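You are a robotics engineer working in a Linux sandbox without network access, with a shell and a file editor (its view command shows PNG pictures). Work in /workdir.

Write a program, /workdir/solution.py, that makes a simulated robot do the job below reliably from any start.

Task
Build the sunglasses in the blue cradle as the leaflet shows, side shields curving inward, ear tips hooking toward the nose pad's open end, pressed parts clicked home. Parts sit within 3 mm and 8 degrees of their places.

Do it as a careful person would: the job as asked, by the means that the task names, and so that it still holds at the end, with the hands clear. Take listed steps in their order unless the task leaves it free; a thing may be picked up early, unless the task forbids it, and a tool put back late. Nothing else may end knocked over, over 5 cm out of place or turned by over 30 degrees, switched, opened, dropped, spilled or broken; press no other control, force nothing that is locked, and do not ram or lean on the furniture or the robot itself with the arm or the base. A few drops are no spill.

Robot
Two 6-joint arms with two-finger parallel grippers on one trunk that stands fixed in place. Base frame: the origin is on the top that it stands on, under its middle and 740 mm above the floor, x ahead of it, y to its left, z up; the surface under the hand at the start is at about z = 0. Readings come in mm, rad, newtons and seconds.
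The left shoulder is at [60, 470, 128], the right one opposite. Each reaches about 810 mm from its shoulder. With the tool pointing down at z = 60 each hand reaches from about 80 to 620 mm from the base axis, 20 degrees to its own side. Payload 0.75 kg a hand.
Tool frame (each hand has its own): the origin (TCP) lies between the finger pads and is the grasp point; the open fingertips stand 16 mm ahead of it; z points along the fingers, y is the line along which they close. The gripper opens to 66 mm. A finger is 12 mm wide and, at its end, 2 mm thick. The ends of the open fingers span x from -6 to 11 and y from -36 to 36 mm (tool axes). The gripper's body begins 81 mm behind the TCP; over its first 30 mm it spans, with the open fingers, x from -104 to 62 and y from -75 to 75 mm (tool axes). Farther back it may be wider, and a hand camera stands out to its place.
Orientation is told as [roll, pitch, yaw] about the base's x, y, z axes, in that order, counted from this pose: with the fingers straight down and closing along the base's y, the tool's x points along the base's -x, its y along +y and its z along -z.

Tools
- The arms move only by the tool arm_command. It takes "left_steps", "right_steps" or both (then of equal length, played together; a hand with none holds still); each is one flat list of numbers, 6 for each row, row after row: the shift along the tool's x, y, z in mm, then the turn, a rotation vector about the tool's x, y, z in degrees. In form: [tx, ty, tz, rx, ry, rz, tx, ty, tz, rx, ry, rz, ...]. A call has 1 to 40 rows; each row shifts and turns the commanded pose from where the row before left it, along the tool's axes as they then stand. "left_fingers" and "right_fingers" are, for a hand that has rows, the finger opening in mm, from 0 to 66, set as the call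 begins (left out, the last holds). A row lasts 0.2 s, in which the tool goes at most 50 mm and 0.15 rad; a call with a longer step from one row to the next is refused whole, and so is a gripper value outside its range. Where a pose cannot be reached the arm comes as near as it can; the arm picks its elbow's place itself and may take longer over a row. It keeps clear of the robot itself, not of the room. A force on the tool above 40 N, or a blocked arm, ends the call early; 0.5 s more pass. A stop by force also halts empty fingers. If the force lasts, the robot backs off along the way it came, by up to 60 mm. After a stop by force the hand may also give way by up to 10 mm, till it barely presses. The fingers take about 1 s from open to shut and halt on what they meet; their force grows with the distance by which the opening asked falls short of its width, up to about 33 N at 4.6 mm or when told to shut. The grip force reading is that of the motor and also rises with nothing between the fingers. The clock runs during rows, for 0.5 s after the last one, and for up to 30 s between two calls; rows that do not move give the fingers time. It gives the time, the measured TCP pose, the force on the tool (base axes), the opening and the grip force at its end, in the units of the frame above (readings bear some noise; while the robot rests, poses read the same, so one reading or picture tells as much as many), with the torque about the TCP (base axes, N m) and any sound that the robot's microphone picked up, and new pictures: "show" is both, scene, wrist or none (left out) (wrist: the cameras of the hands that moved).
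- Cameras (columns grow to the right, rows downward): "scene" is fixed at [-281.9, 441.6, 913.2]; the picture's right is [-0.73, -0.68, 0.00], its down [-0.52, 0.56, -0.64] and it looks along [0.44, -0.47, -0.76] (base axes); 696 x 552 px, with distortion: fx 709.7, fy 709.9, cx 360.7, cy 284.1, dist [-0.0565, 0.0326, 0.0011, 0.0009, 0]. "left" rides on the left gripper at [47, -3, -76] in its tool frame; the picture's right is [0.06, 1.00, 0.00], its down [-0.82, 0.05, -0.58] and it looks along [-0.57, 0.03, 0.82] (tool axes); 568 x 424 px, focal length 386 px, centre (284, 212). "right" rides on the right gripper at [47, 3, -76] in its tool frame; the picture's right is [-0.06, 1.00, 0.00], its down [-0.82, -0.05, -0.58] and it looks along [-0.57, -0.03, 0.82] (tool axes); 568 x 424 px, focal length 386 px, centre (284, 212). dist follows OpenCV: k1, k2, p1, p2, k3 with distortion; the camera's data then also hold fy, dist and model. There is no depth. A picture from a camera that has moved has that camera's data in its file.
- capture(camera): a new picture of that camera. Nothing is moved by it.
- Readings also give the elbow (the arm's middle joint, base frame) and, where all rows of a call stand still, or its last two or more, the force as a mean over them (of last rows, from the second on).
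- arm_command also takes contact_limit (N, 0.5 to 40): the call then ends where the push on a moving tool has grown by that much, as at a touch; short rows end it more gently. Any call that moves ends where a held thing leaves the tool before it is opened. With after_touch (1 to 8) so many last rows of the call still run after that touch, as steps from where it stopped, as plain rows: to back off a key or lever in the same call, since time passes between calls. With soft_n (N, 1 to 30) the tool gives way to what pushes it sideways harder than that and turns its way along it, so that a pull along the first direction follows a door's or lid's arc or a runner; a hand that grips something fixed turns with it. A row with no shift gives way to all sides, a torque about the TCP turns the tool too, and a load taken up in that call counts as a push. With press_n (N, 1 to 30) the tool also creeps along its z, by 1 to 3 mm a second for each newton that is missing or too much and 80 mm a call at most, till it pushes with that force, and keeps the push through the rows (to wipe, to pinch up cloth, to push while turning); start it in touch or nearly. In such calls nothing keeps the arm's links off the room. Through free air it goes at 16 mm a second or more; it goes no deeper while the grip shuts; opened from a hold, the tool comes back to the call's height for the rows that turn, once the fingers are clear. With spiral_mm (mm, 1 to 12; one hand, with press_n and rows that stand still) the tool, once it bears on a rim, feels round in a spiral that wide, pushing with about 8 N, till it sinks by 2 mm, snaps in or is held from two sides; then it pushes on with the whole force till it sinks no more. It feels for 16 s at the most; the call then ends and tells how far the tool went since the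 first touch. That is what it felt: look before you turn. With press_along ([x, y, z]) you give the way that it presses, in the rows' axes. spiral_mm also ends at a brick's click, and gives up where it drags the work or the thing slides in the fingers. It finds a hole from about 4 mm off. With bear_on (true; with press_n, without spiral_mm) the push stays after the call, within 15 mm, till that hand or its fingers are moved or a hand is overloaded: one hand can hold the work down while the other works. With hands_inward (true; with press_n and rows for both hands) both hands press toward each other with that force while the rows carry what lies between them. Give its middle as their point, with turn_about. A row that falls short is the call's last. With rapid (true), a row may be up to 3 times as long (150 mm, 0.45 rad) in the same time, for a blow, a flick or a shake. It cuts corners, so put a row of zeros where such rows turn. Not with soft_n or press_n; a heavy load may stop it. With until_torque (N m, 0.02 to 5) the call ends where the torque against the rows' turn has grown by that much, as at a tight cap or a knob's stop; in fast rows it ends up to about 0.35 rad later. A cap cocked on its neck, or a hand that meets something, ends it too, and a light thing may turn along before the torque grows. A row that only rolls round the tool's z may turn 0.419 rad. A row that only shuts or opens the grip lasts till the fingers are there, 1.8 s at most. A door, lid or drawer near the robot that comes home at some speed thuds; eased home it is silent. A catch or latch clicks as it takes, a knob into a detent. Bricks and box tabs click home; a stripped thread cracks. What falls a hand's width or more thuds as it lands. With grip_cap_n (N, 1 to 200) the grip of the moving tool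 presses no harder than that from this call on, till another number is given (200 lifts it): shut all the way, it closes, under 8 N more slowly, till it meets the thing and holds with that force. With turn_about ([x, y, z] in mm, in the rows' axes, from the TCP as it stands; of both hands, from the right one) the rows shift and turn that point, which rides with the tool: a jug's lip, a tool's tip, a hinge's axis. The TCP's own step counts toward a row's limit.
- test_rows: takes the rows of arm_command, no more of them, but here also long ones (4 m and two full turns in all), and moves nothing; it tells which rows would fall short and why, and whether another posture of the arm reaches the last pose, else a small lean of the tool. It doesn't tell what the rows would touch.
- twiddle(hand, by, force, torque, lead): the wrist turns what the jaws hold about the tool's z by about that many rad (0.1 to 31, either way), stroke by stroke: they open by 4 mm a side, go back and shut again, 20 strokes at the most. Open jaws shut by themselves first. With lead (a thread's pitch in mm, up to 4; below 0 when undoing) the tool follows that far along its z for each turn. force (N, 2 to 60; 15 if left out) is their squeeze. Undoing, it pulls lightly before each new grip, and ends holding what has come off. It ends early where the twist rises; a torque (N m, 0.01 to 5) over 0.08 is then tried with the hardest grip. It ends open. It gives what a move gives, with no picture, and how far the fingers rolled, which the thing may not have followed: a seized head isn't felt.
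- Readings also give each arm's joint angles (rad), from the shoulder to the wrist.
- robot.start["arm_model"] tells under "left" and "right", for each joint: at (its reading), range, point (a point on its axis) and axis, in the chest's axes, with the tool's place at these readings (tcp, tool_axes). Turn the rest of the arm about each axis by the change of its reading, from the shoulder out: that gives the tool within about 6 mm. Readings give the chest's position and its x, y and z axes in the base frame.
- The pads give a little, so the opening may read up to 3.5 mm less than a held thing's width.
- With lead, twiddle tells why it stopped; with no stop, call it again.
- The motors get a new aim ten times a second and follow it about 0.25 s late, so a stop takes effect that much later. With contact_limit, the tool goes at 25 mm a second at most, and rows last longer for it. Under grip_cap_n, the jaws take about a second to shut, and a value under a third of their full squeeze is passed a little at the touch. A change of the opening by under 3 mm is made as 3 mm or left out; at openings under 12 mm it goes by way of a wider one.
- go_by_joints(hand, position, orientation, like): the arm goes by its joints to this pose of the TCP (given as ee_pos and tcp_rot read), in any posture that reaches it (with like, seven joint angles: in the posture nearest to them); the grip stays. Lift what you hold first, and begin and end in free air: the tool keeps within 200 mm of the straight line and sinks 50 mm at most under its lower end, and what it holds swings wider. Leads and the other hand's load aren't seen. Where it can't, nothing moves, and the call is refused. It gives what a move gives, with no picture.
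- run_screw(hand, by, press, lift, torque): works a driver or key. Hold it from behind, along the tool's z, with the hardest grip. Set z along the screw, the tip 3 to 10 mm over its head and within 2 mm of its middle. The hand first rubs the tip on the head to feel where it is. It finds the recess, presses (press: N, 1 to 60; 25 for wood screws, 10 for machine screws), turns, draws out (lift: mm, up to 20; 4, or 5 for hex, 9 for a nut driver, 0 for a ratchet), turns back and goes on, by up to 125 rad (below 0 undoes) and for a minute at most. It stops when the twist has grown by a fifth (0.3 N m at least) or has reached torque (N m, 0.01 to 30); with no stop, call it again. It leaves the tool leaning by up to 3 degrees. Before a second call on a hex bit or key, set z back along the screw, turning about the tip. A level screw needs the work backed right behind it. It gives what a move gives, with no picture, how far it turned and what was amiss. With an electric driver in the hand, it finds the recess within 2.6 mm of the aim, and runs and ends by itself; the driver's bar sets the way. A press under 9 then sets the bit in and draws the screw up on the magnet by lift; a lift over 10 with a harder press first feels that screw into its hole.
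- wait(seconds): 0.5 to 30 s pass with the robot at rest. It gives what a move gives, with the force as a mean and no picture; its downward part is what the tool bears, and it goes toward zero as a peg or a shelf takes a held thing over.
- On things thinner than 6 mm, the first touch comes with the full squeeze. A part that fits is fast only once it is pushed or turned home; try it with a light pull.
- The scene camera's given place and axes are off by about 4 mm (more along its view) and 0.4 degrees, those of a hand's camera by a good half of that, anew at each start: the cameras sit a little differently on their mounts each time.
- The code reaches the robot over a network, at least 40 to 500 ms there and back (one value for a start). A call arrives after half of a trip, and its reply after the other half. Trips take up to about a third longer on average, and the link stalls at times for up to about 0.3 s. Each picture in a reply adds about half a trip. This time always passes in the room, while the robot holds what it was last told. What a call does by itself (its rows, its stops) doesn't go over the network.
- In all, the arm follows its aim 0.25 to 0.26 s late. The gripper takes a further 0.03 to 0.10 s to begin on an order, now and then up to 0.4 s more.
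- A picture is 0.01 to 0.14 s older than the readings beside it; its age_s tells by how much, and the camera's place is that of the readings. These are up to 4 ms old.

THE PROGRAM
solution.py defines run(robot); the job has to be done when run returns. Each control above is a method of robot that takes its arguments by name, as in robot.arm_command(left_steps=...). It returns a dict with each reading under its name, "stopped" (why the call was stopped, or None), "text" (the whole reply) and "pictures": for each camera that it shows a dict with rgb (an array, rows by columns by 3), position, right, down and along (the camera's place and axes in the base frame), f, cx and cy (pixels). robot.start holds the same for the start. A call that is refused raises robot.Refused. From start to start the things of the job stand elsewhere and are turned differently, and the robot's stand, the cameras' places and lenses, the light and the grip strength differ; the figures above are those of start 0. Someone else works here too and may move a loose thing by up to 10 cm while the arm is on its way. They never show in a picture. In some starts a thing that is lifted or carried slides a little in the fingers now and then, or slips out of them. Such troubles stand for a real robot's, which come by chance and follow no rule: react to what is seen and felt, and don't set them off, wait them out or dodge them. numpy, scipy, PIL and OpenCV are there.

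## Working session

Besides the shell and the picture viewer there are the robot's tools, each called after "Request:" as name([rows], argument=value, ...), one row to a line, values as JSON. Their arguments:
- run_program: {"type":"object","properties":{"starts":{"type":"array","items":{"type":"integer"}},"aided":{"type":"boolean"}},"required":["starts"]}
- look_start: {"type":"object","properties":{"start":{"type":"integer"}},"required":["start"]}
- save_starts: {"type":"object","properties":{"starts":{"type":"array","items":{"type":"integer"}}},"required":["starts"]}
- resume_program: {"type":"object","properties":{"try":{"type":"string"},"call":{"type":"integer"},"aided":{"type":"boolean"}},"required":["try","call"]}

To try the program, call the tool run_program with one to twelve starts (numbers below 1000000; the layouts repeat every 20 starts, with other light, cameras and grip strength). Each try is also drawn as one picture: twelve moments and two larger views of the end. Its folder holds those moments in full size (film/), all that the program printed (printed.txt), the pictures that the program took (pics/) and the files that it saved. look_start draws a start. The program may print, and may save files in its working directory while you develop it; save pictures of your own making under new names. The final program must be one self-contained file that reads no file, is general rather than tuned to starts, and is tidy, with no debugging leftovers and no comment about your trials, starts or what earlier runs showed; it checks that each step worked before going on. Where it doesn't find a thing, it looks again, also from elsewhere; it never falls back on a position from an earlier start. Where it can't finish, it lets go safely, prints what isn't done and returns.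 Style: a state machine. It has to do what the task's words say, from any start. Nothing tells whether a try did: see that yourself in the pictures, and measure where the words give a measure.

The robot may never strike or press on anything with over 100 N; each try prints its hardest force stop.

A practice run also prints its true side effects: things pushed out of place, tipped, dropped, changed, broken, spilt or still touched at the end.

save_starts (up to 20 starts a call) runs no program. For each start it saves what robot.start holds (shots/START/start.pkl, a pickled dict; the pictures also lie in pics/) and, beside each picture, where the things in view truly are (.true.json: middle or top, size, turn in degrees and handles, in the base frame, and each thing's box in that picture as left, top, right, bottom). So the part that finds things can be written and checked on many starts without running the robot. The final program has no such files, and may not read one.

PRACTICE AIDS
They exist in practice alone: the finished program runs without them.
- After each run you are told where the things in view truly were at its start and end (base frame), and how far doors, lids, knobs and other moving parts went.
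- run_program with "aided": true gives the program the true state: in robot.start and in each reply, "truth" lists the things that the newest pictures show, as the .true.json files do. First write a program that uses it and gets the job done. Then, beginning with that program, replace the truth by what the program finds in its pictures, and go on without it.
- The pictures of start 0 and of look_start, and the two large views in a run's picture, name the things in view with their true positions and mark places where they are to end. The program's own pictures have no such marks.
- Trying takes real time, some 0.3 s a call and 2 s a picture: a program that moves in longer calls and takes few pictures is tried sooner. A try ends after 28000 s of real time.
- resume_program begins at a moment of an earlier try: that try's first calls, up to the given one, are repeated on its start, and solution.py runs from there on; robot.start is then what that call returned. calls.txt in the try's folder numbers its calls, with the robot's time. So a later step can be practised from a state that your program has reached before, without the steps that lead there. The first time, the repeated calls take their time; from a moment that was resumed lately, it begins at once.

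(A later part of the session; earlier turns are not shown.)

```bash
cd /workdir && wc -l src/* dev/trace.py && cat src/a_geometry.py src/d_arm.py
```

```text
   429 src/a_geometry.py
   339 src/b_vision.py
   329 src/c_fit.py
   161 src/d_arm.py
   403 src/e_plan.py
   407 src/f_job.py
   103 dev/trace.py
  2171 total
"""Builds the sunglasses in the blue cradle.

Every thing is a small set of convex solids. The hand cameras track the edges of these
solids, which calibrates the arms and locates board, frame and parts. A state machine
then takes each part of the leaflet through find, pick, carry, fit and check.
Lengths are in mm and angles in rad; poses are 4 x 4 matrices.
"""
import contextlib
import functools
import itertools
from dataclasses import dataclass

import cv2
import numpy as np
from scipy.spatial import ConvexHull

X, Y, Z = np.eye(3)
IDENTITY = np.eye(4)
DEG = np.pi / 180


# ---------------------------------------------------------------- poses

def pose(rotation=None, position=(0, 0, 0)):
    m = np.eye(4)
    m[:3, 3] = position
    if rotation is not None:
        m[:3, :3] = rotation
    return m


def shift(*position):
    return pose(position=np.ravel(position))


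def turn(vector):
    return cv2.Rodrigues(np.asarray(vector, float))[0]


def turn_vector(rotation):
    return cv2.Rodrigues(np.ascontiguousarray(rotation))[0].ravel()


def turn_between(a, b):
    """The smallest rotation that takes direction a to direction b."""
    axis = np.cross(a, b)
    if np.linalg.norm(axis) < 1e-6:
        axis = np.cross(a, X if abs(a[0]) < 0.9 else Y)
    return turn(unit(axis) * angle(a, b))


def inverse(m):
    return pose(m[:3, :3].T, -m[:3, :3].T @ m[:3, 3])


def apply(m, points):
    return np.asarray(points, float) @ m[:3, :3].T + m[:3, 3]


def from_twist(v):
    return pose(turn(v[3:]), v[:3])


def to_twist(m):
    return np.r_[m[:3, 3], turn_vector(m[:3, :3])]


def turned_about(point, vector):
    return shift(point) @ pose(turn(vector)) @ shift(-np.asarray(point, float))


def blend(a, b, share):
    return a @ from_twist(share * to_twist(inverse(a) @ b))


def unit(v):
    return np.asarray(v, float) / np.linalg.norm(v)


def angle(a, b):
    return np.arccos(np.clip(unit(a) @ unit(b), -1, 1))


def size(v):
    return float(np.linalg.norm(v))


def beyond(v, slack):
    """The part of a vector that is longer than a slack."""
    return v * (1 - slack / max(size(v), slack))


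# ---------------------------------------------------------------- shapes

COLOURS = dict(
    white=(225, 222, 220), cradle=(60, 85, 125), mat=(170, 170, 172), wood=(175, 125, 75),
    table=(160, 105, 62), black=(30, 30, 32), robot=(48, 48, 52), red=(205, 55, 55),
    blue=(45, 85, 175), green=(60, 160, 80), yellow=(190, 160, 35), orange=(200, 95, 30),
    brown=(75, 48, 30), rim=(215, 180, 135))
MATERIALS = list(COLOURS)
PALETTE = np.array(list(COLOURS.values()), float)


def rectangle(x0, x1, y0, y1, z):
    return np.array([[x0, y0, z], [x1, y0, z], [x1, y1, z], [x0, y1, z]], float)


def centred(half_x, half_y, z, x=0, y=0):
    return rectangle(x - half_x, x + half_x, y - half_y, y + half_y, z)


def upright(x, y0, y1, z0, z1):
    return np.array([[x, y0, z0], [x, y1, z0], [x, y1, z1], [x, y0, z1]], float)


def loft(first, second, material, edges='fsj'):
    """A convex solid between two outlines; edges names those that show: of the first
    outline, of the second, and those that join the two."""
    return np.vstack([first, second]), material, edges


def box(x0, x1, y0, y1, z0, z1, material, edges='fsj'):
    return loft(rectangle(x0, x1, y0, y1, z0), rectangle(x0, x1, y0, y1, z1), material, edges)


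def tube(outer0, outer1, inner0, inner1, material):
    def wall(outer, inner, k):
        return np.array([outer[k], outer[k - 1], inner[k - 1], inner[k]])
    return [loft(wall(outer0, inner0, k), wall(outer1, inner1, k), material) for k in range(4)]


def ring(y, profile, material, count=28):
    r, z = np.array(profile, float).T
    cuts = [np.c_[r * np.cos(a), y + r * np.sin(a), z] for a in np.linspace(0, 2 * np.pi, count + 1)]
    return [loft(a, b, material, 'j') for a, b in zip(cuts, cuts[1:])]


def disc(x, y, radius, z0, z1, material, edges='fs', count=40):
    a = np.arange(count) * 2 * np.pi / count
    rims = [np.c_[x + radius * np.cos(a), y + radius * np.sin(a), np.full(count, z)] for z in (z0, z1)]
    return loft(*rims, material, edges)


def faces(points):
    """The planes of a convex hull, as rows of outward normal and offset."""
    return np.unique(ConvexHull(points).equations.round(5), axis=0)


def distinct(directions):
    """The three axes, and those of the directions that differ from all before them."""
    kept = np.eye(3)
    for direction in directions:
        if np.abs(kept @ direction).max() < np.cos(0.15):
            kept = np.vstack([kept, direction])
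    return kept


class Shape:
    """Convex solids, with their face planes and with samples along their visible edges."""

    def __init__(self, solids, spacing=1.5, is_round=False):
        self.solids, self.corners, self.is_round = solids, [corners for corners, _, _ in solids], is_round
        self.materials = [MATERIALS.index(material) for _, material, _ in solids]
        self.material, self.vertices = solids[0][1], np.vstack(self.corners)
        self.centres = np.array([c.mean(0) for c in self.corners])
        self.radii = np.array([np.linalg.norm(c - c.mean(0), axis=1).max() for c in self.corners])
        self.planes = [faces(c) for c in self.corners]
        self.starts = np.cumsum([0] + [len(c) for c in self.corners[:-1]])
        self.middle = (self.vertices.min(0) + self.vertices.max(0)) / 2
        self.radius = np.linalg.norm(self.vertices - self.middle, axis=1).max()
        samples = [np.zeros((0, 6))]
        for corners, _, edges in solids:
            n = len(corners) // 2
            pairs = dict(f=[(k, (k + 1) % n) for k in range(n)],
                         s=[(n + k, n + (k + 1) % n) for k in range(n)],
                         j=[(k, n + k) for k in range(n)])
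            for i, j in itertools.chain(*(pairs[kind] for kind in edges)):
                run = corners[j] - corners[i]
                if size(run) > 0.8:
                    count = int(np.clip(round(size(run) / spacing), 1, 120))
                    shares = (np.arange(count)[:, None] + 0.5) / count
                    samples.append(np.c_[corners[i] + shares * run, np.tile(unit(run), (count, 1))])
        self.points, self.tangents = np.hsplit(np.vstack(samples), 2)

    def weight(self):
        """The centre of gravity."""
        return np.average(self.centres, axis=0, weights=[ConvexHull(c).volume for c in self.corners])

    def resting_faces(self):
        """The outward normals of the sides on which the shape lies without tipping."""
        planes, stable = faces(self.vertices), []
        for normal, offset in zip(planes[:, :3], planes[:, 3]):
            height = -(normal @ self.weight + offset)
            slant = np.sqrt(np.maximum(1 - (planes[:, :3] @ normal) ** 2, 0))
            others = slant > 0.03
            inside = -(planes[others, :3] @ (self.weight + height * normal) + planes[others, 3]) / slant[others]
            if inside.min() > 0.15 * height and all(angle(normal, known) > 0.2 for known in stable):
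                stable.append(normal)
        return stable

    def falls_back(self, face, down):
        """Whether the shape, let go with this direction down, surely settles on that face."""
        tipped = turn_vector(turn_between(face, down))
        tipped *= 1 + 10 * DEG / max(size(tipped), 1e-6)
        heights = [((self.vertices - self.weight) @ turn(share * tipped) @ face).max() for share in (0, 0.5, 0.9, 1)]
        return bool((np.diff(heights) >= 0).all())

    def axes(self):
        """The directions of its faces."""
        return distinct(np.vstack(self.planes)[:, :3])

    def runs(self):
        """The directions of the edges that join the outlines of its first solids."""
        return distinct([unit(run) for c in self.corners[:2] for run in c[len(c) // 2:] - c[:len(c) // 2]])

    def squashed(self, middle, axis, share):
        """The shape with only this share of its width along an axis."""
        return Shape([(c - (1 - share) * np.outer((c - middle) @ axis, axis), *rest) for c, *rest in self.solids], 1.0)

    def spans(self, placed, axes):
        """Where each solid begins and ends along each axis."""
        along = apply(placed, self.vertices) @ axes.T
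        return np.minimum.reduceat(along, self.starts), np.maximum.reduceat(along, self.starts)


def gap_between(movers, scene, enough=30.0):
    """A lower bound on the distance between two lists of (shape, pose); below 0 where they overlap."""
    for (first, here), (second, there) in itertools.product(movers, scene):
        if size(apply(here, first.middle) - apply(there, second.middle)) - first.radius - second.radius < enough:
            crossed = np.cross((first.runs @ here[:3, :3].T)[:, None], there[:3, :3].T).reshape(-1, 3)
            axes = np.vstack([first.axes @ here[:3, :3].T, second.axes @ there[:3, :3].T,
                              crossed / np.maximum(np.linalg.norm(crossed, axis=1, keepdims=True), 1e-3)])
            (low, high), (other_low, other_high) = first.spans(here, axes), second.spans(there, axes)
            enough = min(enough, np.maximum(low[:, None] - other_high, other_low - high[:, None]).max(2).min())
    return enough


def bottom(shape, placed):
    return apply(placed, shape.vertices)[:, 2].min()


def lying(shape, face, yaw, middle, floor):
    """The pose of a shape that lies on one of its sides."""
    placed = pose(turn(yaw * Z) @ turn_between(face, -Z), middle) @ shift(-shape.middle)
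    return shift(0, 0, floor - bottom(shape, placed)) @ placed


# The board's and the frame's origin is on the table, under the middle of the frame.
BOARD_TOP = 9.0
BOARD_X, BOARD_Y = (-120, 80), (-250, 250)
RIM_Y, SOCKET_X, SOCKET_Y, STUD_X = 34.0, 4.0, 66.0, 7.5
HOLDER_X, HOLDER_Y, PEG_Y, PEDESTAL_X, PEDESTAL_Y = 35.0, 135.0, 205.0, -75.0, 130.0


def holder_solids():
    """What stands on the board's mat: the cradle and the holders of the parts."""
    solids = [box(-37.3, 37.3, -82.3, 82.3, BOARD_TOP, 17, 'cradle'),
              box(-108, -64.2, -17, 17, BOARD_TOP, 14.3, 'wood'),
              box(-80, -76, -2, 2, 14.3, 19.5, 'wood', '')]
    for s in (-1, 1):
        solids += [box(u * 27.2, u * 35, s * 22, s * 46, 17, 21, 'cradle', '') for u in (-1, 1)]
        solids += [box(-8, 16, s * 72.7, s * 80, 17, 21, 'cradle', ''),
                   disc(PEDESTAL_X, s * PEDESTAL_Y, 13, BOARD_TOP, 21, 'mat', '', 12),
                   loft(*(centred(11.8, 11.8, z, HOLDER_X, s * PEG_Y) for z in (BOARD_TOP, 14.7)), 'wood'),
                   loft(*(centred(2.8, 1.3, z, HOLDER_X, s * PEG_Y) for z in (14.7, 25)), 'wood', '')]
        solids += tube(*(centred(a, b, z, HOLDER_X, s * HOLDER_Y)
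                         for a, b in ((15, 11), (7.7, 4.1)) for z in (BOARD_TOP, 33)), 'wood')
    return solids


def board_shape():
    return Shape([box(*BOARD_X, *BOARD_Y, 0, 7.9, 'wood', ''), box(*BOARD_X, *BOARD_Y, 7.9, 8, 'rim', 's'),
                  box(-115, 75, -245, 245, 8, BOARD_TOP, 'mat', ''), *holder_solids()], 2.5)


def frame_shape():
    solids = [box(2, 13, -12, 12, 17, 23.3, 'white'),
              loft(centred(2.4, 2.4, 23.3, STUD_X), centred(2.4, 2.4, 27.2, STUD_X), 'white'),
              loft(centred(2.4, 2.4, 27.2, STUD_X), centred(1.8, 1.8, 29.7, STUD_X), 'white', 's')]
    for s in (-1, 1):
        def cut(a, b, z):
            return centred(a, b, z, SOCKET_X, s * 66.15)
        solids += ring(s * RIM_Y, [(18.75, 17), (21.45, 17), (21.45, 20.3), (18.75, 20.3)], 'white')
        solids += ring(s * RIM_Y, [(21.45, 17), (26.5, 17), (26.5, 23.5), (22.8, 23.5), (21.45, 21.2)], 'white')
        solids += tube(cut(9.05, 5.7, 17), cut(9.05, 5.7, 28.2), cut(4.2, 2.25, 17), cut(4.2, 2.25, 28.2), 'white')
        solids += tube(cut(9.05, 5.7, 28.2), cut(9.05, 5.7, 30), cut(4.2, 2.25, 28.2), cut(5.2, 3.2, 30), 'white')
        solids += [box(-4, 12, s * 56, s * 61, 17, 21, 'white', '')]
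    return Shape(solids, 2.0)


# A part's origin is the middle of its lower end, and its axes are those of its place.
def lens_shape():
    return Shape([disc(0, 0, 21, 0, 4, 'brown')], is_round=True)


def nose_shape():
    solids = tube(*(centred(half, half, z) for half in (6.05, 2.9) for z in (0, 7)), 'orange')
    solids += [loft(centred(6.05, 6.05, 7), centred(6.05, 6.05, 11), 'orange')]
    solids += [loft(upright(-6, s * 2.2, s * 6, 1.1, 11), upright(-23.4, s * 8, s * 11, 1.1, 11), 'orange', 'sj')
               for s in (-1, 1)]
    return Shape(solids, 1.0)


def temple_shape(colour):
    return Shape([loft(centred(4, 2, 0), centred(4, 2, 10), colour),
                  loft(centred(5.8, 2.25, 10), centred(5.8, 2.25, 76.5), colour),
                  loft(centred(5.8, 2.25, 76.5), centred(4.1, 1.65, 85.5), colour, 'sj'),
                  loft(centred(3.05, 1.4, 85.5), centred(3.05, 1.4, 100), colour, 'j'),
                  loft(centred(3.05, 1.4, 100), centred(2.4, 1.0, 101), colour, 's')])


def shield_shape():
    solids = tube(*(centred(a, b, z) for a, b in ((9.25, 5.55), (6.9, 3.35)) for z in (0, 22)), 'black')
    for s in (-1, 1):
        root, bend, end = (upright(s * 9.25, -1.45, 1.45, 0, 21.9), upright(s * 17, 2, 4.9, 0, 18.85),
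                           upright(s * 24.5, 9.5, 12.3, 0, 8.8))
        solids += [loft(root, bend, 'black', 'j'), loft(bend, end, 'black', 'sj')]
    return Shape(solids)


def tip_shape(colour):
    cuts = [centred(6.45, 4.5, 0), centred(6.45, 4.5, 15), rectangle(-6.7, 4.7, -3.9, 3.9, 26),
            rectangle(-12.5, -1.8, -3.3, 3.3, 37), rectangle(-23, -15.3, -2.7, 2.7, 48)]
    return Shape([loft(a, b, colour) for a, b in zip(cuts, cuts[1:])])


FINGERTIP = np.array([3.4, 0, 15.7])        # middle of the line between the tips, tool frame


def finger_shape(side):
    def cut(back, thickness):
        return rectangle(-1.55 - 0.355 * back, 8.4 + 0.21 * back, side * (0.098 * back - 0.1),
                         side * thickness, FINGERTIP[2] - back)
    a = np.arange(8) * np.pi / 4
    bulge = [np.c_[21 + 10 * np.cos(a), np.full(8, side * y), 10 * np.sin(a) - 53] for y in (6.5, 27)]
    return Shape([loft(cut(0, 1.55), cut(35, 15.7), 'robot', 'fj'), loft(cut(35, 15.7), cut(55, 26), 'robot', ''),
                  loft(cut(55, 26), cut(76, 28), 'robot', ''), loft(*bulge, 'robot', ''),
                  box(-18, 24, side * 7, side * 28, -82, -58, 'robot', '')], 1.0)


BOARD, HOLDERS, FRAME = board_shape(), Shape(holder_solids()), frame_shape()
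TABLE = Shape([box(-150, 800, -700, 700, -30, 0, 'table', '')])
LEAFLET = Shape([loft(centred(96, 210, 0), centred(1, 210, 265, x=38), 'white')], 6.0)
STANDS = Shape([disc(0, 0, 54, 0, 62, 'robot', '', 12), disc(0, 0, 29, 62, 700, 'robot', '', 12),
                *(disc(60, y, radius, 0, top, 'robot', '', 16)
                  for y in (-470, 470) for radius, top in ((114, 18), (76, 170)))])
FINGERS = {side: finger_shape(side) for side in (-1, 1)}
GRIPPER = Shape([box(-42, 24, -75, 75, -108, -79, 'robot'), box(-48, 26, -28, 28, -215, -108, 'robot'),
                 box(24, 62, -12, 12, -94, -66, 'robot'), box(-106, -48, -24, 24, -152, -102, 'robot')], 8.0)
WALL = Shape([box(-150, 800, 0, 30, 0, 700, 'mat', '')])
LINK = Shape([box(-28, 28, -28, 28, -300, 20, 'robot', '')])


def fingers_at(tool, gap):
    return [(FINGERS[side], tool @ shift(0, side * gap / 2, 0)) for side in (-1, 1)]


# ---------------------------------------------------------------- arm geometry

UPPER_ARM, FOREARM, HAND_LENGTH = np.array([59.55, 0, 300]), 300.0, 199.7
JOINT_LOW = np.array([-2.9, -1.0, 0.33, -2.9, 0.25, -2.9])
JOINT_HIGH = np.array([2.9, 1.17, 2.9, 2.9, 2.15, 2.9])
JOINT_FRICTION = np.array([0.0015, 0.008, 0.005, 0.002, 0.003, 0.001])    # rad that a joint trails
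JOINT_STIFFNESS = 1000 * np.array([340, 340, 340, 100, 100, 100])       # N mm / rad
TOOL_DOWN = np.diag([-1.0, 1.0, -1.0])


def tool_rotation(yaw, pitch=0.0):
    return turn(yaw * Z) @ turn(pitch * Y) @ TOOL_DOWN


def forward(side, q):
    """Tool pose from joint angles; side is 1 for the left arm and -1 for the right."""
    upper = turn(q[0] * Z) @ turn(q[1] * Y)
    fore = upper @ turn(q[2] * Y)
    tool = fore @ turn(q[3] * Z) @ turn(q[4] * Y) @ turn(q[5] * Z)
    return pose(tool, shoulder(side) + upper @ UPPER_ARM + FOREARM * fore[:, 2] + HAND_LENGTH * tool[:, 2])


def backward(side, tool):
    """Joint angles for a tool pose; beyond its reach the arm comes out straight."""
    wrist = tool[:3, 3] - HAND_LENGTH * tool[:3, 2] - shoulder(side)
    upper, lean = size(UPPER_ARM), np.arctan2(UPPER_ARM[0], UPPER_ARM[2])
    bend = np.arccos(np.clip((wrist @ wrist - upper ** 2 - FOREARM ** 2) / (2 * upper * FOREARM), -1, 1))
    waist = np.arctan2(wrist[1], wrist[0])
    lift = (np.arctan2(size(wrist[:2]), wrist[2]) - lean
            - np.arctan2(FOREARM * np.sin(bend), upper + FOREARM * np.cos(bend)))
    m = (turn(waist * Z) @ turn((lift + bend + lean) * Y)).T @ tool[:3, :3]
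    return np.array([waist, lift, bend + lean, np.arctan2(m[1, 2], m[0, 2]),
                     np.arccos(np.clip(m[2, 2], -1, 1)), np.arctan2(m[2, 1], -m[2, 0])])


def to_spare(joints):
    """How far the joints are from their nearest limit."""
    return np.minimum(joints - JOINT_LOW, JOINT_HIGH - joints).min()


def hand_at(side, tool):
    """The gripper's body and the forearm."""
    q = backward(side, tool)
    wrist = pose(turn(q[0] * Z) @ turn((q[1] + q[2]) * Y), apply(tool, -HAND_LENGTH * Z))
    return [(GRIPPER, tool), (LINK, wrist)]


def elbow(side, q):
    return shoulder(side) + turn(q[0] * Z) @ turn(q[1] * Y) @ UPPER_ARM


def shoulder(side):
    return np.array([60.0, 470.0 * side, 128.0])


def camera_mount(side):
    along = unit([-0.5742, 0.0343 * side, 0.818])
    down = unit(np.cross(along, [0.06 * side, 1, 0]))
    return pose(np.c_[np.cross(down, along), down, along], (47.15, -2.75 * side, -76.35))


MOUNTS = {side: camera_mount(side) for side in (-1, 1)}


def looking_at(target, distance, yaw, pitch):
    """The tool pose from which a hand camera has a point in the middle of its picture."""
    mount = MOUNTS[1] @ shift(0, 0, distance)
    return pose(tool_rotation(yaw, pitch), target) @ shift(-mount[:3, 3] * (1, 0, 1))


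# ---------------------------------------------------------------- arms

TOUCH = 9.0         # N: a load that counts as having met something


class Trouble(Exception):
    """A step did not work; the state machine recovers and tries again."""


class Arm:
    """One arm: its readings, the pose last commanded, and moves to true poses."""

    def __init__(self, robot, name, calibration):
        self.robot, self.name, self.calibration = robot, name, calibration
        self.side = 1 if name == 'left' else -1
        self.clicks, self.opening, self.adrift, self.seated = 0, None, True, False
        self.take(robot.start)
        self.aim = self.reading

    def take(self, reply):
        roll, pitch, yaw = reply[self.name + '_tcp_rot']
        rotation = turn(yaw * Z) @ turn(pitch * Y) @ turn(roll * X) @ TOOL_DOWN
        self.reading = pose(rotation, reply[self.name + '_ee_pos'])
        self.gap = reply[self.name + '_finger_gap']
        self.force = np.array(reply[self.name + '_force'], float)
        heard = [line for line in reply['text'].splitlines() if line.startswith('heard')]
        self.clicks += any('snap' in line or 'click' in line for line in heard)
        self.reply = reply

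    def tool(self):
        return self.calibration.tool(self.side, self.reading)

    def error(self, tool, point=FINGERTIP):
        return apply(tool, point) - apply(self.tool(), point)

    def call(self, control, **arguments):
        try:
            self.take(getattr(self.robot, control)(**arguments))
        except self.robot.Refused as refusal:
            raise Trouble(f'a move was refused: {refusal}') from refusal
        if self.reply['stopped'] or 'as far as the arm can' in self.reply['text']:
            self.aim, self.adrift = self.reading, True
            raise Trouble(f'a move ended early: {self.reply["stopped"] or "out of reach"}')

    def anchor(self):
        """Rows count from the commanded pose, which is only roughly known at the start and after
        a stop. In free air, a move to where it is thought to be sets it exactly."""
        m = self.aim[:3, :3] @ TOOL_DOWN
        angles = np.arctan2(m[2, 1], m[2, 2]), -np.arcsin(m[2, 0]), np.arctan2(m[1, 0], m[0, 0])
        with contextlib.suppress(self.robot.Refused):
            self.take(self.robot.go_by_joints(hand=self.name, position=self.aim[:3, 3].tolist(),
                                              orientation=np.array(angles).tolist(),
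                                              like=np.array(self.reply[self.name + '_joint angles']).tolist()))
            self.adrift = bool(self.reply['stopped'])

    def send(self, aims, **options):
        """Plays one row for each commanded pose. What rounding takes from a row is added to the next."""
        for first in range(0, len(aims), 40):
            rows, aim = [], self.aim
            for wanted in aims[first:first + 40]:
                move = to_twist(inverse(aim) @ wanted)
                shifted, turned = move[:3].round(1), (move[3:] / DEG).round(2)
                rows += [*shifted.tolist(), *turned.tolist()]
                aim = aim @ pose(turn(turned * DEG), shifted)
            self.call('arm_command', **{self.name + '_steps': rows}, **options)
            self.aim = aim

    def go(self, aim):
        """Commands a pose, along a straight line."""
        move = to_twist(inverse(self.aim) @ aim)
        count = int(max(size(move[:3]) / 6, size(move[3:]) / 0.05)) + 1
        self.send([blend(self.aim, aim, (k + 1) / count) for k in range(count)])

    def follow(self, postures):
        """Goes by the joints through the postures, with a short rest at each."""
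        joints, aims = backward(self.side, self.aim), []
        for posture in postures:
            posture = posture + JOINT_FRICTION * np.tanh((posture - joints) / 0.02)
            aims += between(self.side, joints, posture) + [forward(self.side, posture)]
            joints = posture
        self.send(aims)

    def grip(self, opening, squeeze=200):
        if opening != self.opening:
            rows = 3 + int(abs(self.gap - opening) / 14) + 4 * (opening == 0)
            self.opening = opening
            self.send([self.aim] * rows, grip_cap_n=squeeze, **{self.name + '_fingers': float(opening)})

    def picture(self):
        self.send([self.aim], show='wrist')
        return Picture(self.reply['pictures'][self.name], self.side, self.reading, self.gap)

    def righted(self, aim, tool, point):
        """A commanded pose, turned about a point of the tool by what the true pose lacks."""
        missing = turn_vector(tool[:3, :3] @ self.tool()[:3, :3].T)
        gain = np.interp(size(missing), [0.4 * DEG, 1.5 * DEG], [0, 0.9])
        return turned_about(apply(aim, point), gain * missing) @ aim

    def reach(self, tool, point=FINGERTIP):
        """One straight move that takes out what is missing to a true pose."""
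        self.go(shift(self.error(tool, point)) @ self.righted(self.aim, tool, point))

    def sinking(self, point):
        """How far a point of the tool sinks for each rad of each joint."""
        joints = backward(self.side, self.reading)
        heights = [apply(forward(self.side, joints + step), point)[2] for step in 1e-4 * np.eye(6)]
        return (apply(self.reading, point)[2] - np.array(heights)) / 1e-4

    def lower(self, tool, point=FINGERTIP, way=-Z, stride=12.0, near=0.5, press=TOUCH, within=0.0):
        """Brings a point of the tool down near its true place, in steps that all go one way, since the
        joints stick when they turn back; so a large error is first taken out on a move upward.
        Ends early at a click or at a touch; within so many mm of the place it first presses.
        Takes the load off again, and gives the distance that is left.

        The joints are springs. Against a stop they are bent in the one way that pushes straight
        down, or the hand would drift sideways by millimetres and take the work along."""
        error, missing = self.error(tool, point), size(turn_vector(tool[:3, :3] @ self.tool()[:3, :3].T))
        if stride > 3 and (size(np.cross(error, way)) > 3.5 or missing > 2.5 * DEG):
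            self.reach(shift(-(max(error @ way, 0) + 10) * way) @ tool, point)
        free, blocked, moving, clicks = self.aim, 0.0, True, self.clicks
        for _ in range(120):
            error, sinking = self.error(tool, point), self.sinking(point)
            stiffness, ahead = 1 / (sinking @ (sinking / JOINT_STIFFNESS)), error @ way
            load, pressing = blocked * stiffness, ahead < within
            if ahead < near or self.clicks > clicks or load > (press if pressing else TOUCH) or self.force[2] > 36:
                break
            pushing = load > (1 if pressing else 4)
            step = min(4 / stiffness, 3.0) if pushing else np.clip(0.6 * ahead, 1.0 + 0.5 * near, stride)
            if not pushing:
                aside = beyond(error - ahead * way, 0.15 if moving else 0.7)
                free = shift(0.8 * aside) @ (self.righted(free, tool, point) if stride > 3 and moving else free)
            wanted = blocked + step * pushing
            free = shift((step - wanted + blocked) * way) @ free
            self.go(forward(self.side, backward(self.side, free) + wanted * stiffness * sinking / JOINT_STIFFNESS))
            made = ahead - self.error(tool, point) @ way
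            moving = made > 0.4 * step or self.force[2] < 6
            blocked = max(blocked + step - made, 0.0) * (self.force[2] >= 6) * (0.75 if made > 0.7 * step else 1)
            free = shift((wanted - blocked) * way) @ free
        if blocked > 0.5:
            self.go(free)
        return self.error(tool, point) @ way

    def rise(self, height):
        """Goes straight up, in small steps at first."""
        top = shift(0, 0, height) @ self.tool()
        turned = self.calibration.joints(self.side, top) - backward(self.side, self.reading)
        self.go(forward(self.side, backward(self.side, self.aim) + 2 * JOINT_FRICTION * np.tanh(turned / 0.01)))
        for _ in range(30):
            error = self.error(top)
            if error[2] < 4:
                break
            self.go(shift(*(0.7 * error[:2]), min(error[2] + 2, 4 + 0.8 * abs(height - error[2]), 17)) @ self.aim)


def between(side, start, end):
    """Tool poses a row apart, on the straight way between two postures."""
    move = to_twist(inverse(forward(side, start)) @ forward(side, end))
    count = int(max(size(move[:3]) / 28, np.abs(end - start).max() / 0.09, size(move[3:]) / 0.1)) + 1
    return [forward(side, start + (end - start) * (k + 1) / count) for k in range(count)]
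```

```bash
cd /workdir && cat src/e_plan.py
```

```text
# ---------------------------------------------------------------- the parts of the leaflet

@dataclass
class Pinch:
    """Two faces by which a part can be held: the middle between them, the line along which the fingers
    close, the width, and how far the fingertips may reach past the middle, the best first. Only a firm
    pinch is good enough for fitting the part; the others serve to move it or to turn it over."""
    middle: tuple
    axis: np.ndarray
    width: float
    depths: tuple
    cost: float = 0.0
    firm: bool = True


@dataclass(eq=False)
class Grasp:
    pinch: Pinch
    hand: np.ndarray            # the tool's pose in the part
    cost: float = 0.0


@dataclass(eq=False)
class Kind:
    """A kind of part. It is seated by 'grip' (pressed while held), by 'fingertips' (let go, then
    pressed from above) or by its own 'weight'."""
    shape: Shape
    pinches: list
    lead: float                 # height above its place at which it meets its mate
    entered: float              # height from which its mate guides it
    seated_by: str
    symmetries: tuple = (IDENTITY,)
    soft: bool = False
    let_go: float = 0.0         # height above its place at which the fingers open

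    def grasps(self):
        grasps = []
        for pinch, sense, swing in itertools.product(self.pinches, (1, -1), np.arange(0, 360, 10) * DEG):
            closing, along = sense * pinch.axis, turn(swing * pinch.axis) @ (X if pinch.axis[2] else -Z)
            for rank, depth in enumerate(pinch.depths):
                hand = pose(np.c_[np.cross(closing, along), closing, along], pinch.middle + depth * along)
                hand = hand @ shift(-FINGERTIP)
                if gap_between([(GRIPPER, hand), *fingers_at(hand, pinch.width + 1)], [(self.shape, IDENTITY)], 1) > 0:
                    grasps.append(Grasp(pinch, hand, pinch.cost + 0.7 * rank))
        return grasps


@dataclass(eq=False)
class Part:
    name: str
    kind: Kind
    place: np.ndarray           # where it belongs, in the frame
    store: np.ndarray = None    # where the board has a holder for it
    mate: 'Part' = None         # the temple that it goes on
    carrier: object = None      # gives the pose of what it rides on; None while it is not found
    local: np.ndarray = None
    clicked: bool = False
    done: bool = False
    troubles: int = 0
    misses: tuple = ()          # the arms and tool rotations with which gripping it has failed

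    @property
    def placed(self):
        return self.carrier() @ self.local

    def ride(self, carrier, placed):
        self.carrier, self.local = carrier, inverse(carrier()) @ placed


HALF_TURN = pose(turn(np.pi * Z))


def leaflet_parts():
    """The parts in the leaflet's order. The nose pad's legs and the tips' hooks point along -x."""
    lens = Kind(lens_shape(), [Pinch((0, 0, 2), turn(k * np.pi / 4 * Z) @ X, 42, (1, -0.5)) for k in range(4)],
                3.0, 4.0, 'fingertips', let_go=4.0,
                symmetries=tuple(turned_about(2 * Z, flip * X) @ pose(turn(k * np.pi / 2 * Z))
                                 for flip in (0, np.pi) for k in range(4)))
    nose = Kind(nose_shape(), [Pinch((0, 0, 6.5), Y, 12.1, (2.5, 1)), Pinch((3, 0, 6.5), Y, 12.1, (2.5, 1), 0.6),
                               Pinch((-19.5, 0, 6.5), Y, 22, (2.5, 1), 2, False),
                               Pinch((0, 0, 5.5), Z, 11, (3, 1.5), 1, False)], 5.7, 0.0, 'fingertips', soft=True)
    shield = Kind(shield_shape(), [Pinch((0, 0, 15), Y, 11.1, (5, 2, -2)),
                                   Pinch((0, 10.9, 4.4), X, 49, (5, 3, 1), 1, False),
                                   Pinch((0, -3.5, 11), X, 18.5, (1.5, 0), 3, False),
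                                   Pinch((0, 0, 11), Z, 22, (2, 0), 1, False)], 91.0, 70.0, 'weight')
    parts = [Part(f'{name} lens', lens, shift(0, side * RIM_Y, 21), shift(PEDESTAL_X, side * PEDESTAL_Y, 21))
             for name, side in (('left', 1), ('right', -1))]
    parts.append(Part('nose pad', nose, shift(STUD_X, 0, 24)))
    temples, shields, tips = [], [], []
    for name, side, colour, tip_colour in (('left', 1, 'red', 'yellow'), ('right', -1, 'blue', 'green')):
        def at(height):
            return shift(SOCKET_X, side * SOCKET_Y, height)
        temple = Kind(temple_shape(colour), [Pinch((0, 0, 42), X, 11.8, (6, 2)), Pinch((0, 0, 42), Y, 4.6, (6, 3), 1)],
                      10.0, 4.0, 'grip', (IDENTITY, HALF_TURN))
        tip = Kind(tip_shape(tip_colour), [Pinch((0, 0, 10), Y, 9, (3, 1)), Pinch((0, 0, 8), X, 12.9, (3, 1), 1)],
                   14.5, 8.5, 'grip')
        temples.append(Part(f'{colour} temple', temple, at(20), shift(HOLDER_X, -side * HOLDER_Y, BOARD_TOP)))
        shields.append(Part(f'{name} shield', shield, at(30) @ (HALF_TURN if side > 0 else IDENTITY), mate=temples[-1]))
        tips.append(Part(f'{tip_colour} ear tip', tip, at(106.5), shift(HOLDER_X, side * PEG_Y, 15), temples[-1]))
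    return parts + temples + shields + tips


# ---------------------------------------------------------------- the room, and plans in it

CLEAR = 22.0        # mm kept from all things on the way between two places
FOOT = 580.0        # mm to either side: so far the table reaches at least, since the arms stand on it
ELBOW_ROOM = 74.0   # mm that an elbow's middle keeps from the table's edge, where a wall may stand
STEEPEST = 53 * DEG
REGRIP = 12.0       # what setting a part down and gripping it anew counts for among the costs


def way_in(tool):
    """The most nearly downward direction that keeps a thing between the open fingers."""
    return unit(tool[2, 1] * tool[:3, 1] - Z)


@dataclass
class Plan:
    """How to take a part from one pose to another: to its place, or to where it can be gripped anew."""
    arm: Arm
    grasp: Grasp
    target: np.ndarray
    cost: float
    symmetry: np.ndarray = None     # how the part is turned in its place
    settled: np.ndarray = None      # how it comes to lie, if it is set down
    effort: float = 0.0             # what it will then still cost


class World:
    """Where things are, and what the arms can do among them."""

    def __init__(self, robot):
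        self.calibration = Calibration()
        self.board, self.frame = self.calibration.board, self.calibration.frame
        self.arms = [Arm(robot, name, self.calibration) for name in ('left', 'right')]
        self.parts = leaflet_parts()
        for part in self.parts:
            if part.store is not None:
                part.carrier, part.local = self.board, part.store
        self.edges, self.leaflet, self.board_found = {1: FOOT, -1: FOOT}, None, False

    @property
    def furniture(self):
        walls = [(WALL, shift(0, side * (edge + 15) - 15, 0)) for side, edge in self.edges.items()]
        return [(TABLE, IDENTITY), (STANDS, IDENTITY), *walls] + [(LEAFLET, self.leaflet)] * (self.leaflet is not None)

    def see_room(self, pictures):
        plane, pale = map_wood([self.view(picture) for picture in pictures])
        self.edges = {side: max(FOOT, find_edge(plane, pale, side)) for side in (1, -1)}
        leaflet = find_leaflet(plane, pale)
        self.leaflet = self.leaflet if leaflet is None else leaflet

    def held(self, arm):
        return [(part.kind.shape, part.local) for part in self.parts if part.carrier == arm.tool]

    def around(self, arm, without=None):
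        """Everything but the board, the frame, and this arm with what it holds."""
        other = self.arms[arm is self.arms[0]]
        return [*self.furniture, *hand_at(other.side, other.tool()), *fingers_at(other.tool(), other.gap),
                *((part.kind.shape, part.placed) for part in self.parts
                  if part.carrier not in (None, arm.tool) and part is not without)]

    def scene(self, arm, without=None):
        return [(BOARD, self.board()), (FRAME, self.frame())] * self.board_found + self.around(arm, without)

    def take_in(self, picture):
        arm = self.arms[picture.side < 0]
        self.calibration.see_board(picture, seen_from(self.board(), self.around(arm)), self.held(arm))
        return picture

    def look(self, arm):
        return self.take_in(arm.picture())

    def view(self, picture, without=None):
        arm, camera = self.arms[picture.side < 0], self.board() @ picture.camera
        fingers = fingers_at(camera @ inverse(self.calibration.mount(arm.side)), picture.gap)
        held = [(part.kind.shape, part.placed) for part in self.parts if part.carrier == arm.tool and part is not without]
        return View(picture, camera, self.scene(arm, without) + fingers + held)

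    def floors(self, point):
        """The heights on which a thing with its middle at a point may lie."""
        fixed = [(BOARD, self.board()), (FRAME, self.frame()), (TABLE, IDENTITY)]
        rays = np.array([Z, Z + 0.024 * X, Z - 0.024 * X, Z + 0.024 * Y, Z - 0.024 * Y])
        heights = np.maximum(500 - cast(seen_from(pose(TOOL_DOWN, (*point[:2], 500)), fixed), rays)[0], 0)
        return sorted({3 * round(height / 3) for height in heights if height < max(point[2], heights.min() + 1)})

    def elbow_room(self, arm, tool):
        return self.edges[arm.side] - ELBOW_ROOM - arm.side * elbow(arm.side, backward(arm.side, tool))[1]

    def strain(self, arm, tool):
        """The cost of a tool pose to an arm; infinite where it is out of reach."""
        joints = self.calibration.joints(arm.side, tool)
        spare = to_spare(joints)
        if spare < 0.04 or self.elbow_room(arm, tool) < 0:
            return np.inf
        return 0.08 / spare + (size(tool[:2, 3] - shoulder(arm.side)[:2]) / 500) ** 3 + 0.1 * joints[5] ** 2

    def room(self, arm, tool, opening, scene, held=(), enough=CLEAR + 3):
        """The gap that a hand leaves to a scene. The gripper's body is known less well than its fingers."""
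        tips = gap_between(fingers_at(tool, opening) + seen_from(inverse(tool), held), scene, enough)
        return gap_between(hand_at(arm.side, tool), scene, tips + 5) - 5

    def headroom(self, arm, tool, opening, scene, held=(), way=-Z):
        """How far back along its way in a hand is clear of all things; None if it cannot get there."""
        for height in range(30, 170, 10):
            if np.isinf(self.strain(arm, shift(-(height + 10) * way) @ tool)):
                break
            if self.room(arm, shift(-height * way) @ tool, opening, scene, held) >= CLEAR:
                return height
        return None

    def access(self, arm, part, placed, grasp):
        """The cost of coming to a part, or leaving it, with open fingers, and the best opening for that."""
        tool, scene = placed @ grasp.hand, self.scene(arm, part)
        best, way = (np.inf, None), way_in(tool)
        if self.room(arm, tool, grasp.pinch.width, scene, enough=2) < 0.7:
            return best
        scene.append((part.kind.shape, placed))
        for slack in (16, 11, 7, 5):
            opening, least = min(grasp.pinch.width + slack, 66), 6.0
            for height in (0, 8, 20, 40, 70):
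                wanted = min(1 + height / 12, 3)
                least = min(least, self.room(arm, shift(-height * way) @ tool, opening, scene, enough=6) + 1 - wanted)
                if least < 0.7:
                    break
            if least >= 0.7 and 3 / least < best[0]:
                best = 3 / least, opening
            if least > (slack - 5) / 2 - 2:
                break
        return best if best[1] and self.headroom(arm, tool, best[1], scene, way=way) else (np.inf, None)

    def cheapest(self, part, placed, plans, then=lambda plan: True):
        """The best of some plans that leaves room for the hand. placed is None for a part that is held."""
        best, picks = None, {}
        for plan in sorted(plans, key=lambda plan: plan.cost):
            if plan.cost == np.inf or best and plan.cost > best.cost - 2:
                break
            key = plan.arm, plan.grasp
            if key not in picks:
                picks[key] = 1 if placed is None else self.access(plan.arm, part, placed, plan.grasp)[0]
            if np.isfinite(picks[key]):
                plan.cost += picks[key] + self.access(plan.arm, part, plan.target, plan.grasp)[0]
                if plan.cost < (best.cost if best else np.inf) and then(plan):
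                    best = plan
        return best

    def picks(self, part, placed):
        """The arms and grasps that can reach a part at a pose, with their costs."""
        leaning = [(grasp, grasp.cost + tilt_cost(-placed[2, :3], grasp, 0.7)) for grasp in part.kind.grasps]
        picks = []
        for (grasp, cost), arm in itertools.product((entry for entry in leaning if entry[1] < np.inf), self.arms):
            tool = placed @ grasp.hand
            misses = sum(missed is arm and size(turn_vector(rotation.T @ tool[:3, :3])) < 25 * DEG
                         for missed, rotation in part.misses)
            picks.append((arm, grasp, cost + self.strain(arm, tool) + 5 * misses))
        return [pick for pick in picks if pick[2] < np.inf]

    def plan_fitting(self, part, placed, picks):
        """The best plan that takes a part straight to its place."""
        plans, kind = [], part.kind
        for (arm, grasp, cost), symmetry in itertools.product(picks, kind.symmetries):
            target = self.frame() @ shift(0, 0, kind.let_go) @ part.place @ symmetry
            cost += 1.5 * tilt_cost(-target[2, :3], grasp) + 3 * (symmetry is not kind.symmetries[0])
            if cost < np.inf and grasp.pinch.firm:
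                cost += 3 * blindness(kind.shape, grasp) if part.mate else 0
                cost += max(self.strain(arm, shift(0, 0, up) @ target @ grasp.hand) for up in (0, kind.lead + 40))
                plans.append(Plan(arm, grasp, target, cost, symmetry))
        return self.cheapest(part, placed, plans)

    def free_spots(self, part):
        """A few points of the mat, well apart, with the most room for a part and the fingers."""
        probe = Shape([disc(0, 0, 1, 1, 80, 'mat', '', 4)])
        scene = [(HOLDERS, self.board()), *(thing for thing in self.around(self.arms[0], part) if thing[0] is not TABLE)]
        margin = min(part.kind.shape.radius, 30)
        grid = itertools.product(np.arange(BOARD_X[0] + margin + 5, BOARD_X[1] - margin, 10), range(-210, 211, 10))
        points = [apply(self.board(), (x, y, BOARD_TOP)) for x, y in grid]
        spots = []
        for room, point in best_of([(gap_between([(probe, shift(p))], scene, 45), p) for p in points], len(points)):
            if room > margin + 4 and all(size(point - other) > 70 for _, other in spots):
                spots.append((room, point))
        return spots[:6]

    def plan_resting(self, part, placed, picks):
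        """The best plan that sets a part down where, and how, it is easier to take on from."""
        shape, plans, spots = part.kind.shape, [], self.free_spots(part)
        least, onward = efforts(part.kind)
        sides = [(face, effort) for face, effort in zip(shape.resting_faces, least) if effort < np.inf]
        for (arm, grasp, cost), (face, effort) in itertools.product(picks, sides):
            down, trouble = stance(shape, face, grasp)
            for (room, spot), yaw in itertools.product(spots * bool(trouble < np.inf), np.arange(0, 360, 30) * DEG):
                settled = lying(shape, face, yaw, spot, spot[2])
                target = settled @ turned_about(shape.middle, turn_vector(turn_between(down, face)))
                target = shift(0, 0, spot[2] - bottom(shape, target)) @ target
                total = (cost + trouble + effort + 30 / room + self.strain(arm, target @ grasp.hand)
                         + size(spot[:2] - (self.frame() @ part.place)[:2, 3]) / 300)
                plans.append(Plan(arm, grasp, target, total, settled=settled, effort=effort))
        outcomes = {}

        def leads_on(plan):
            key = plan.settled.tobytes()
            if key not in outcomes:
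                picks = self.picks(part, plan.settled)
                if plan.effort < REGRIP:
                    outcomes[key] = self.plan_fitting(part, plan.settled, picks)
                else:
                    outcomes[key] = any(self.access(arm, part, plan.settled, grasp)[1] for arm, grasp, cost in picks
                                        if cost + onward[grasp] < plan.effort + 4)
            return outcomes[key]
        return self.cheapest(part, placed, plans, leads_on)

    def plan(self, part, placed, picks):
        return self.plan_fitting(part, placed, picks) or self.plan_resting(part, placed, picks)

    def stands_free(self, arm, tool):
        return self.strain(arm, tool) < np.inf and self.room(arm, tool, 66, self.scene(arm), self.held(arm)) >= CLEAR

    def lookouts(self, point, twist):
        """An arm and the tool poses from which its camera sees a point freely, from several sides."""
        def poses(arm):
            scene, radial = self.scene(arm), twist + np.arctan2(*(point - shoulder(arm.side))[1::-1])
            for azimuth, pitch in ((60, 12), (-35, 0), (125, 0), (-110, 0), (15, 30), (90, 28), (-70, 28),
                                   (180, 0), (150, -12), (-150, -12)):
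                for distance in (230, 280, 340, 190):
                    tool = looking_at(point, distance, radial + azimuth * arm.side * DEG, pitch * DEG)
                    if (self.stands_free(arm, tool)
                            and cast(seen_from(tool @ MOUNTS[arm.side], scene), Z[None])[0][0] > distance - 25):
                        yield tool
                        break
        choices = [(arm, list(poses(arm))) for arm in self.arms]
        return max(choices, key=lambda choice: min(len(choice[1]), 3) + choice[0].side * point[1] / 1000)

    def park(self, arms):
        for arm in arms:
            parked = pose(tool_rotation(0), (260, 400 * arm.side, 230))
            if size(arm.error(parked)) > 40:
                self.travel(arm, parked)

    def travel(self, arm, tool):
        """Takes a hand to a pose by a way that is clear of all things."""
        scene, held, ends = self.scene(arm), self.held(arm), [arm.tool(), tool]
        first, last = (min(CLEAR, self.room(arm, end, arm.gap, scene, held)) for end in ends)
        elbow_room = min(0, self.elbow_room(arm, ends[0])) - 4

        def clear(postures):
            steps = (step for a, b in zip(postures, postures[1:]) for step in between(arm.side, a, b))
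            return min(map(to_spare, postures[1:])) > 0.02 and all(
                self.elbow_room(arm, step) > elbow_room
                and self.room(arm, step, arm.gap, scene, held) >= min(first + 4 * count, last) - 3
                for count, step in enumerate(self.calibration.tool(arm.side, step) for step in steps))

        random, level = np.random.default_rng(0), max(end[2, 3] for end in ends)
        for attempt in range(200 * (last > 6)):
            lift, stray = 25 * (attempt % 8), 8 * (attempt // 8)
            vias = [shift(*random.normal(0, stray, 2), level + lift - end[2, 3]) @ end for end in ends] * (attempt > 0)
            postures = [self.calibration.joints(arm.side, via) for via in (ends[0], *vias, tool)]
            if clear(postures):
                arm.follow(postures[1:])
                if arm.adrift and self.room(arm, tool, arm.gap, scene, held, 60) > 50:
                    arm.anchor()
                return
        raise Trouble('there is no clear way for the hand')


def tilt_cost(down, grasp, sideways=0.3):
    """The cost of the tool's lean when this direction of the part is down."""
    lean = angle(down, grasp.hand[:3, 2])
    return (lean / 0.6) ** 2 if lean < STEEPEST and abs(down @ grasp.hand[:3, 1]) < sideways else np.inf


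def blindness(shape, grasp):
    """How much of the space just under a held part the hand's camera cannot see."""
    camera = grasp.hand @ MOUNTS[1]
    points = apply(inverse(camera), [(0, 0, -depth) for depth in (5, 9, 14, 20, 28)])
    scene = seen_from(camera, [(shape, IDENTITY), *fingers_at(grasp.hand, grasp.pinch.width)])
    return (cast(scene, points / points[:, 2:])[0] < points[:, 2]).mean()


def stance(shape, face, grasp):
    """The best way to let a part go so that it settles on a face: its direction that is down, and the cost."""
    ways = [(face, np.inf)]
    for lean in np.array([0, 12, -12, 24, -24]) * DEG:
        down = turn(lean * grasp.hand[:3, 1]) @ face
        if tilt_cost(down, grasp) < np.inf and shape.falls_back(face, down):
            ways.append((down, tilt_cost(down, grasp) + (lean / 0.3) ** 2))
    return min(ways, key=lambda way: way[1])


@functools.cache
def efforts(kind):
    """The least cost of taking a part to its place, regrips included: from each face that it rests on,
    and from each grasp."""
    sides, grasps = kind.shape.resting_faces, kind.grasps
    lift = np.array([[grasp.cost + tilt_cost(face, grasp, 0.7) for grasp in grasps] for face in sides])
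    rest = np.array([[stance(kind.shape, face, grasp)[1] for grasp in grasps] for face in sides])
    onward = np.array([min(tilt_cost(-symmetry[2, :3], grasp) for symmetry in kind.symmetries)
                       if grasp.pinch.firm else np.inf for grasp in grasps])
    for _ in range(3):
        effort = (lift + onward).min(1)
        onward = np.minimum(onward, REGRIP + (rest + effort[:, None]).min(0))
    return effort, dict(zip(grasps, onward))
```

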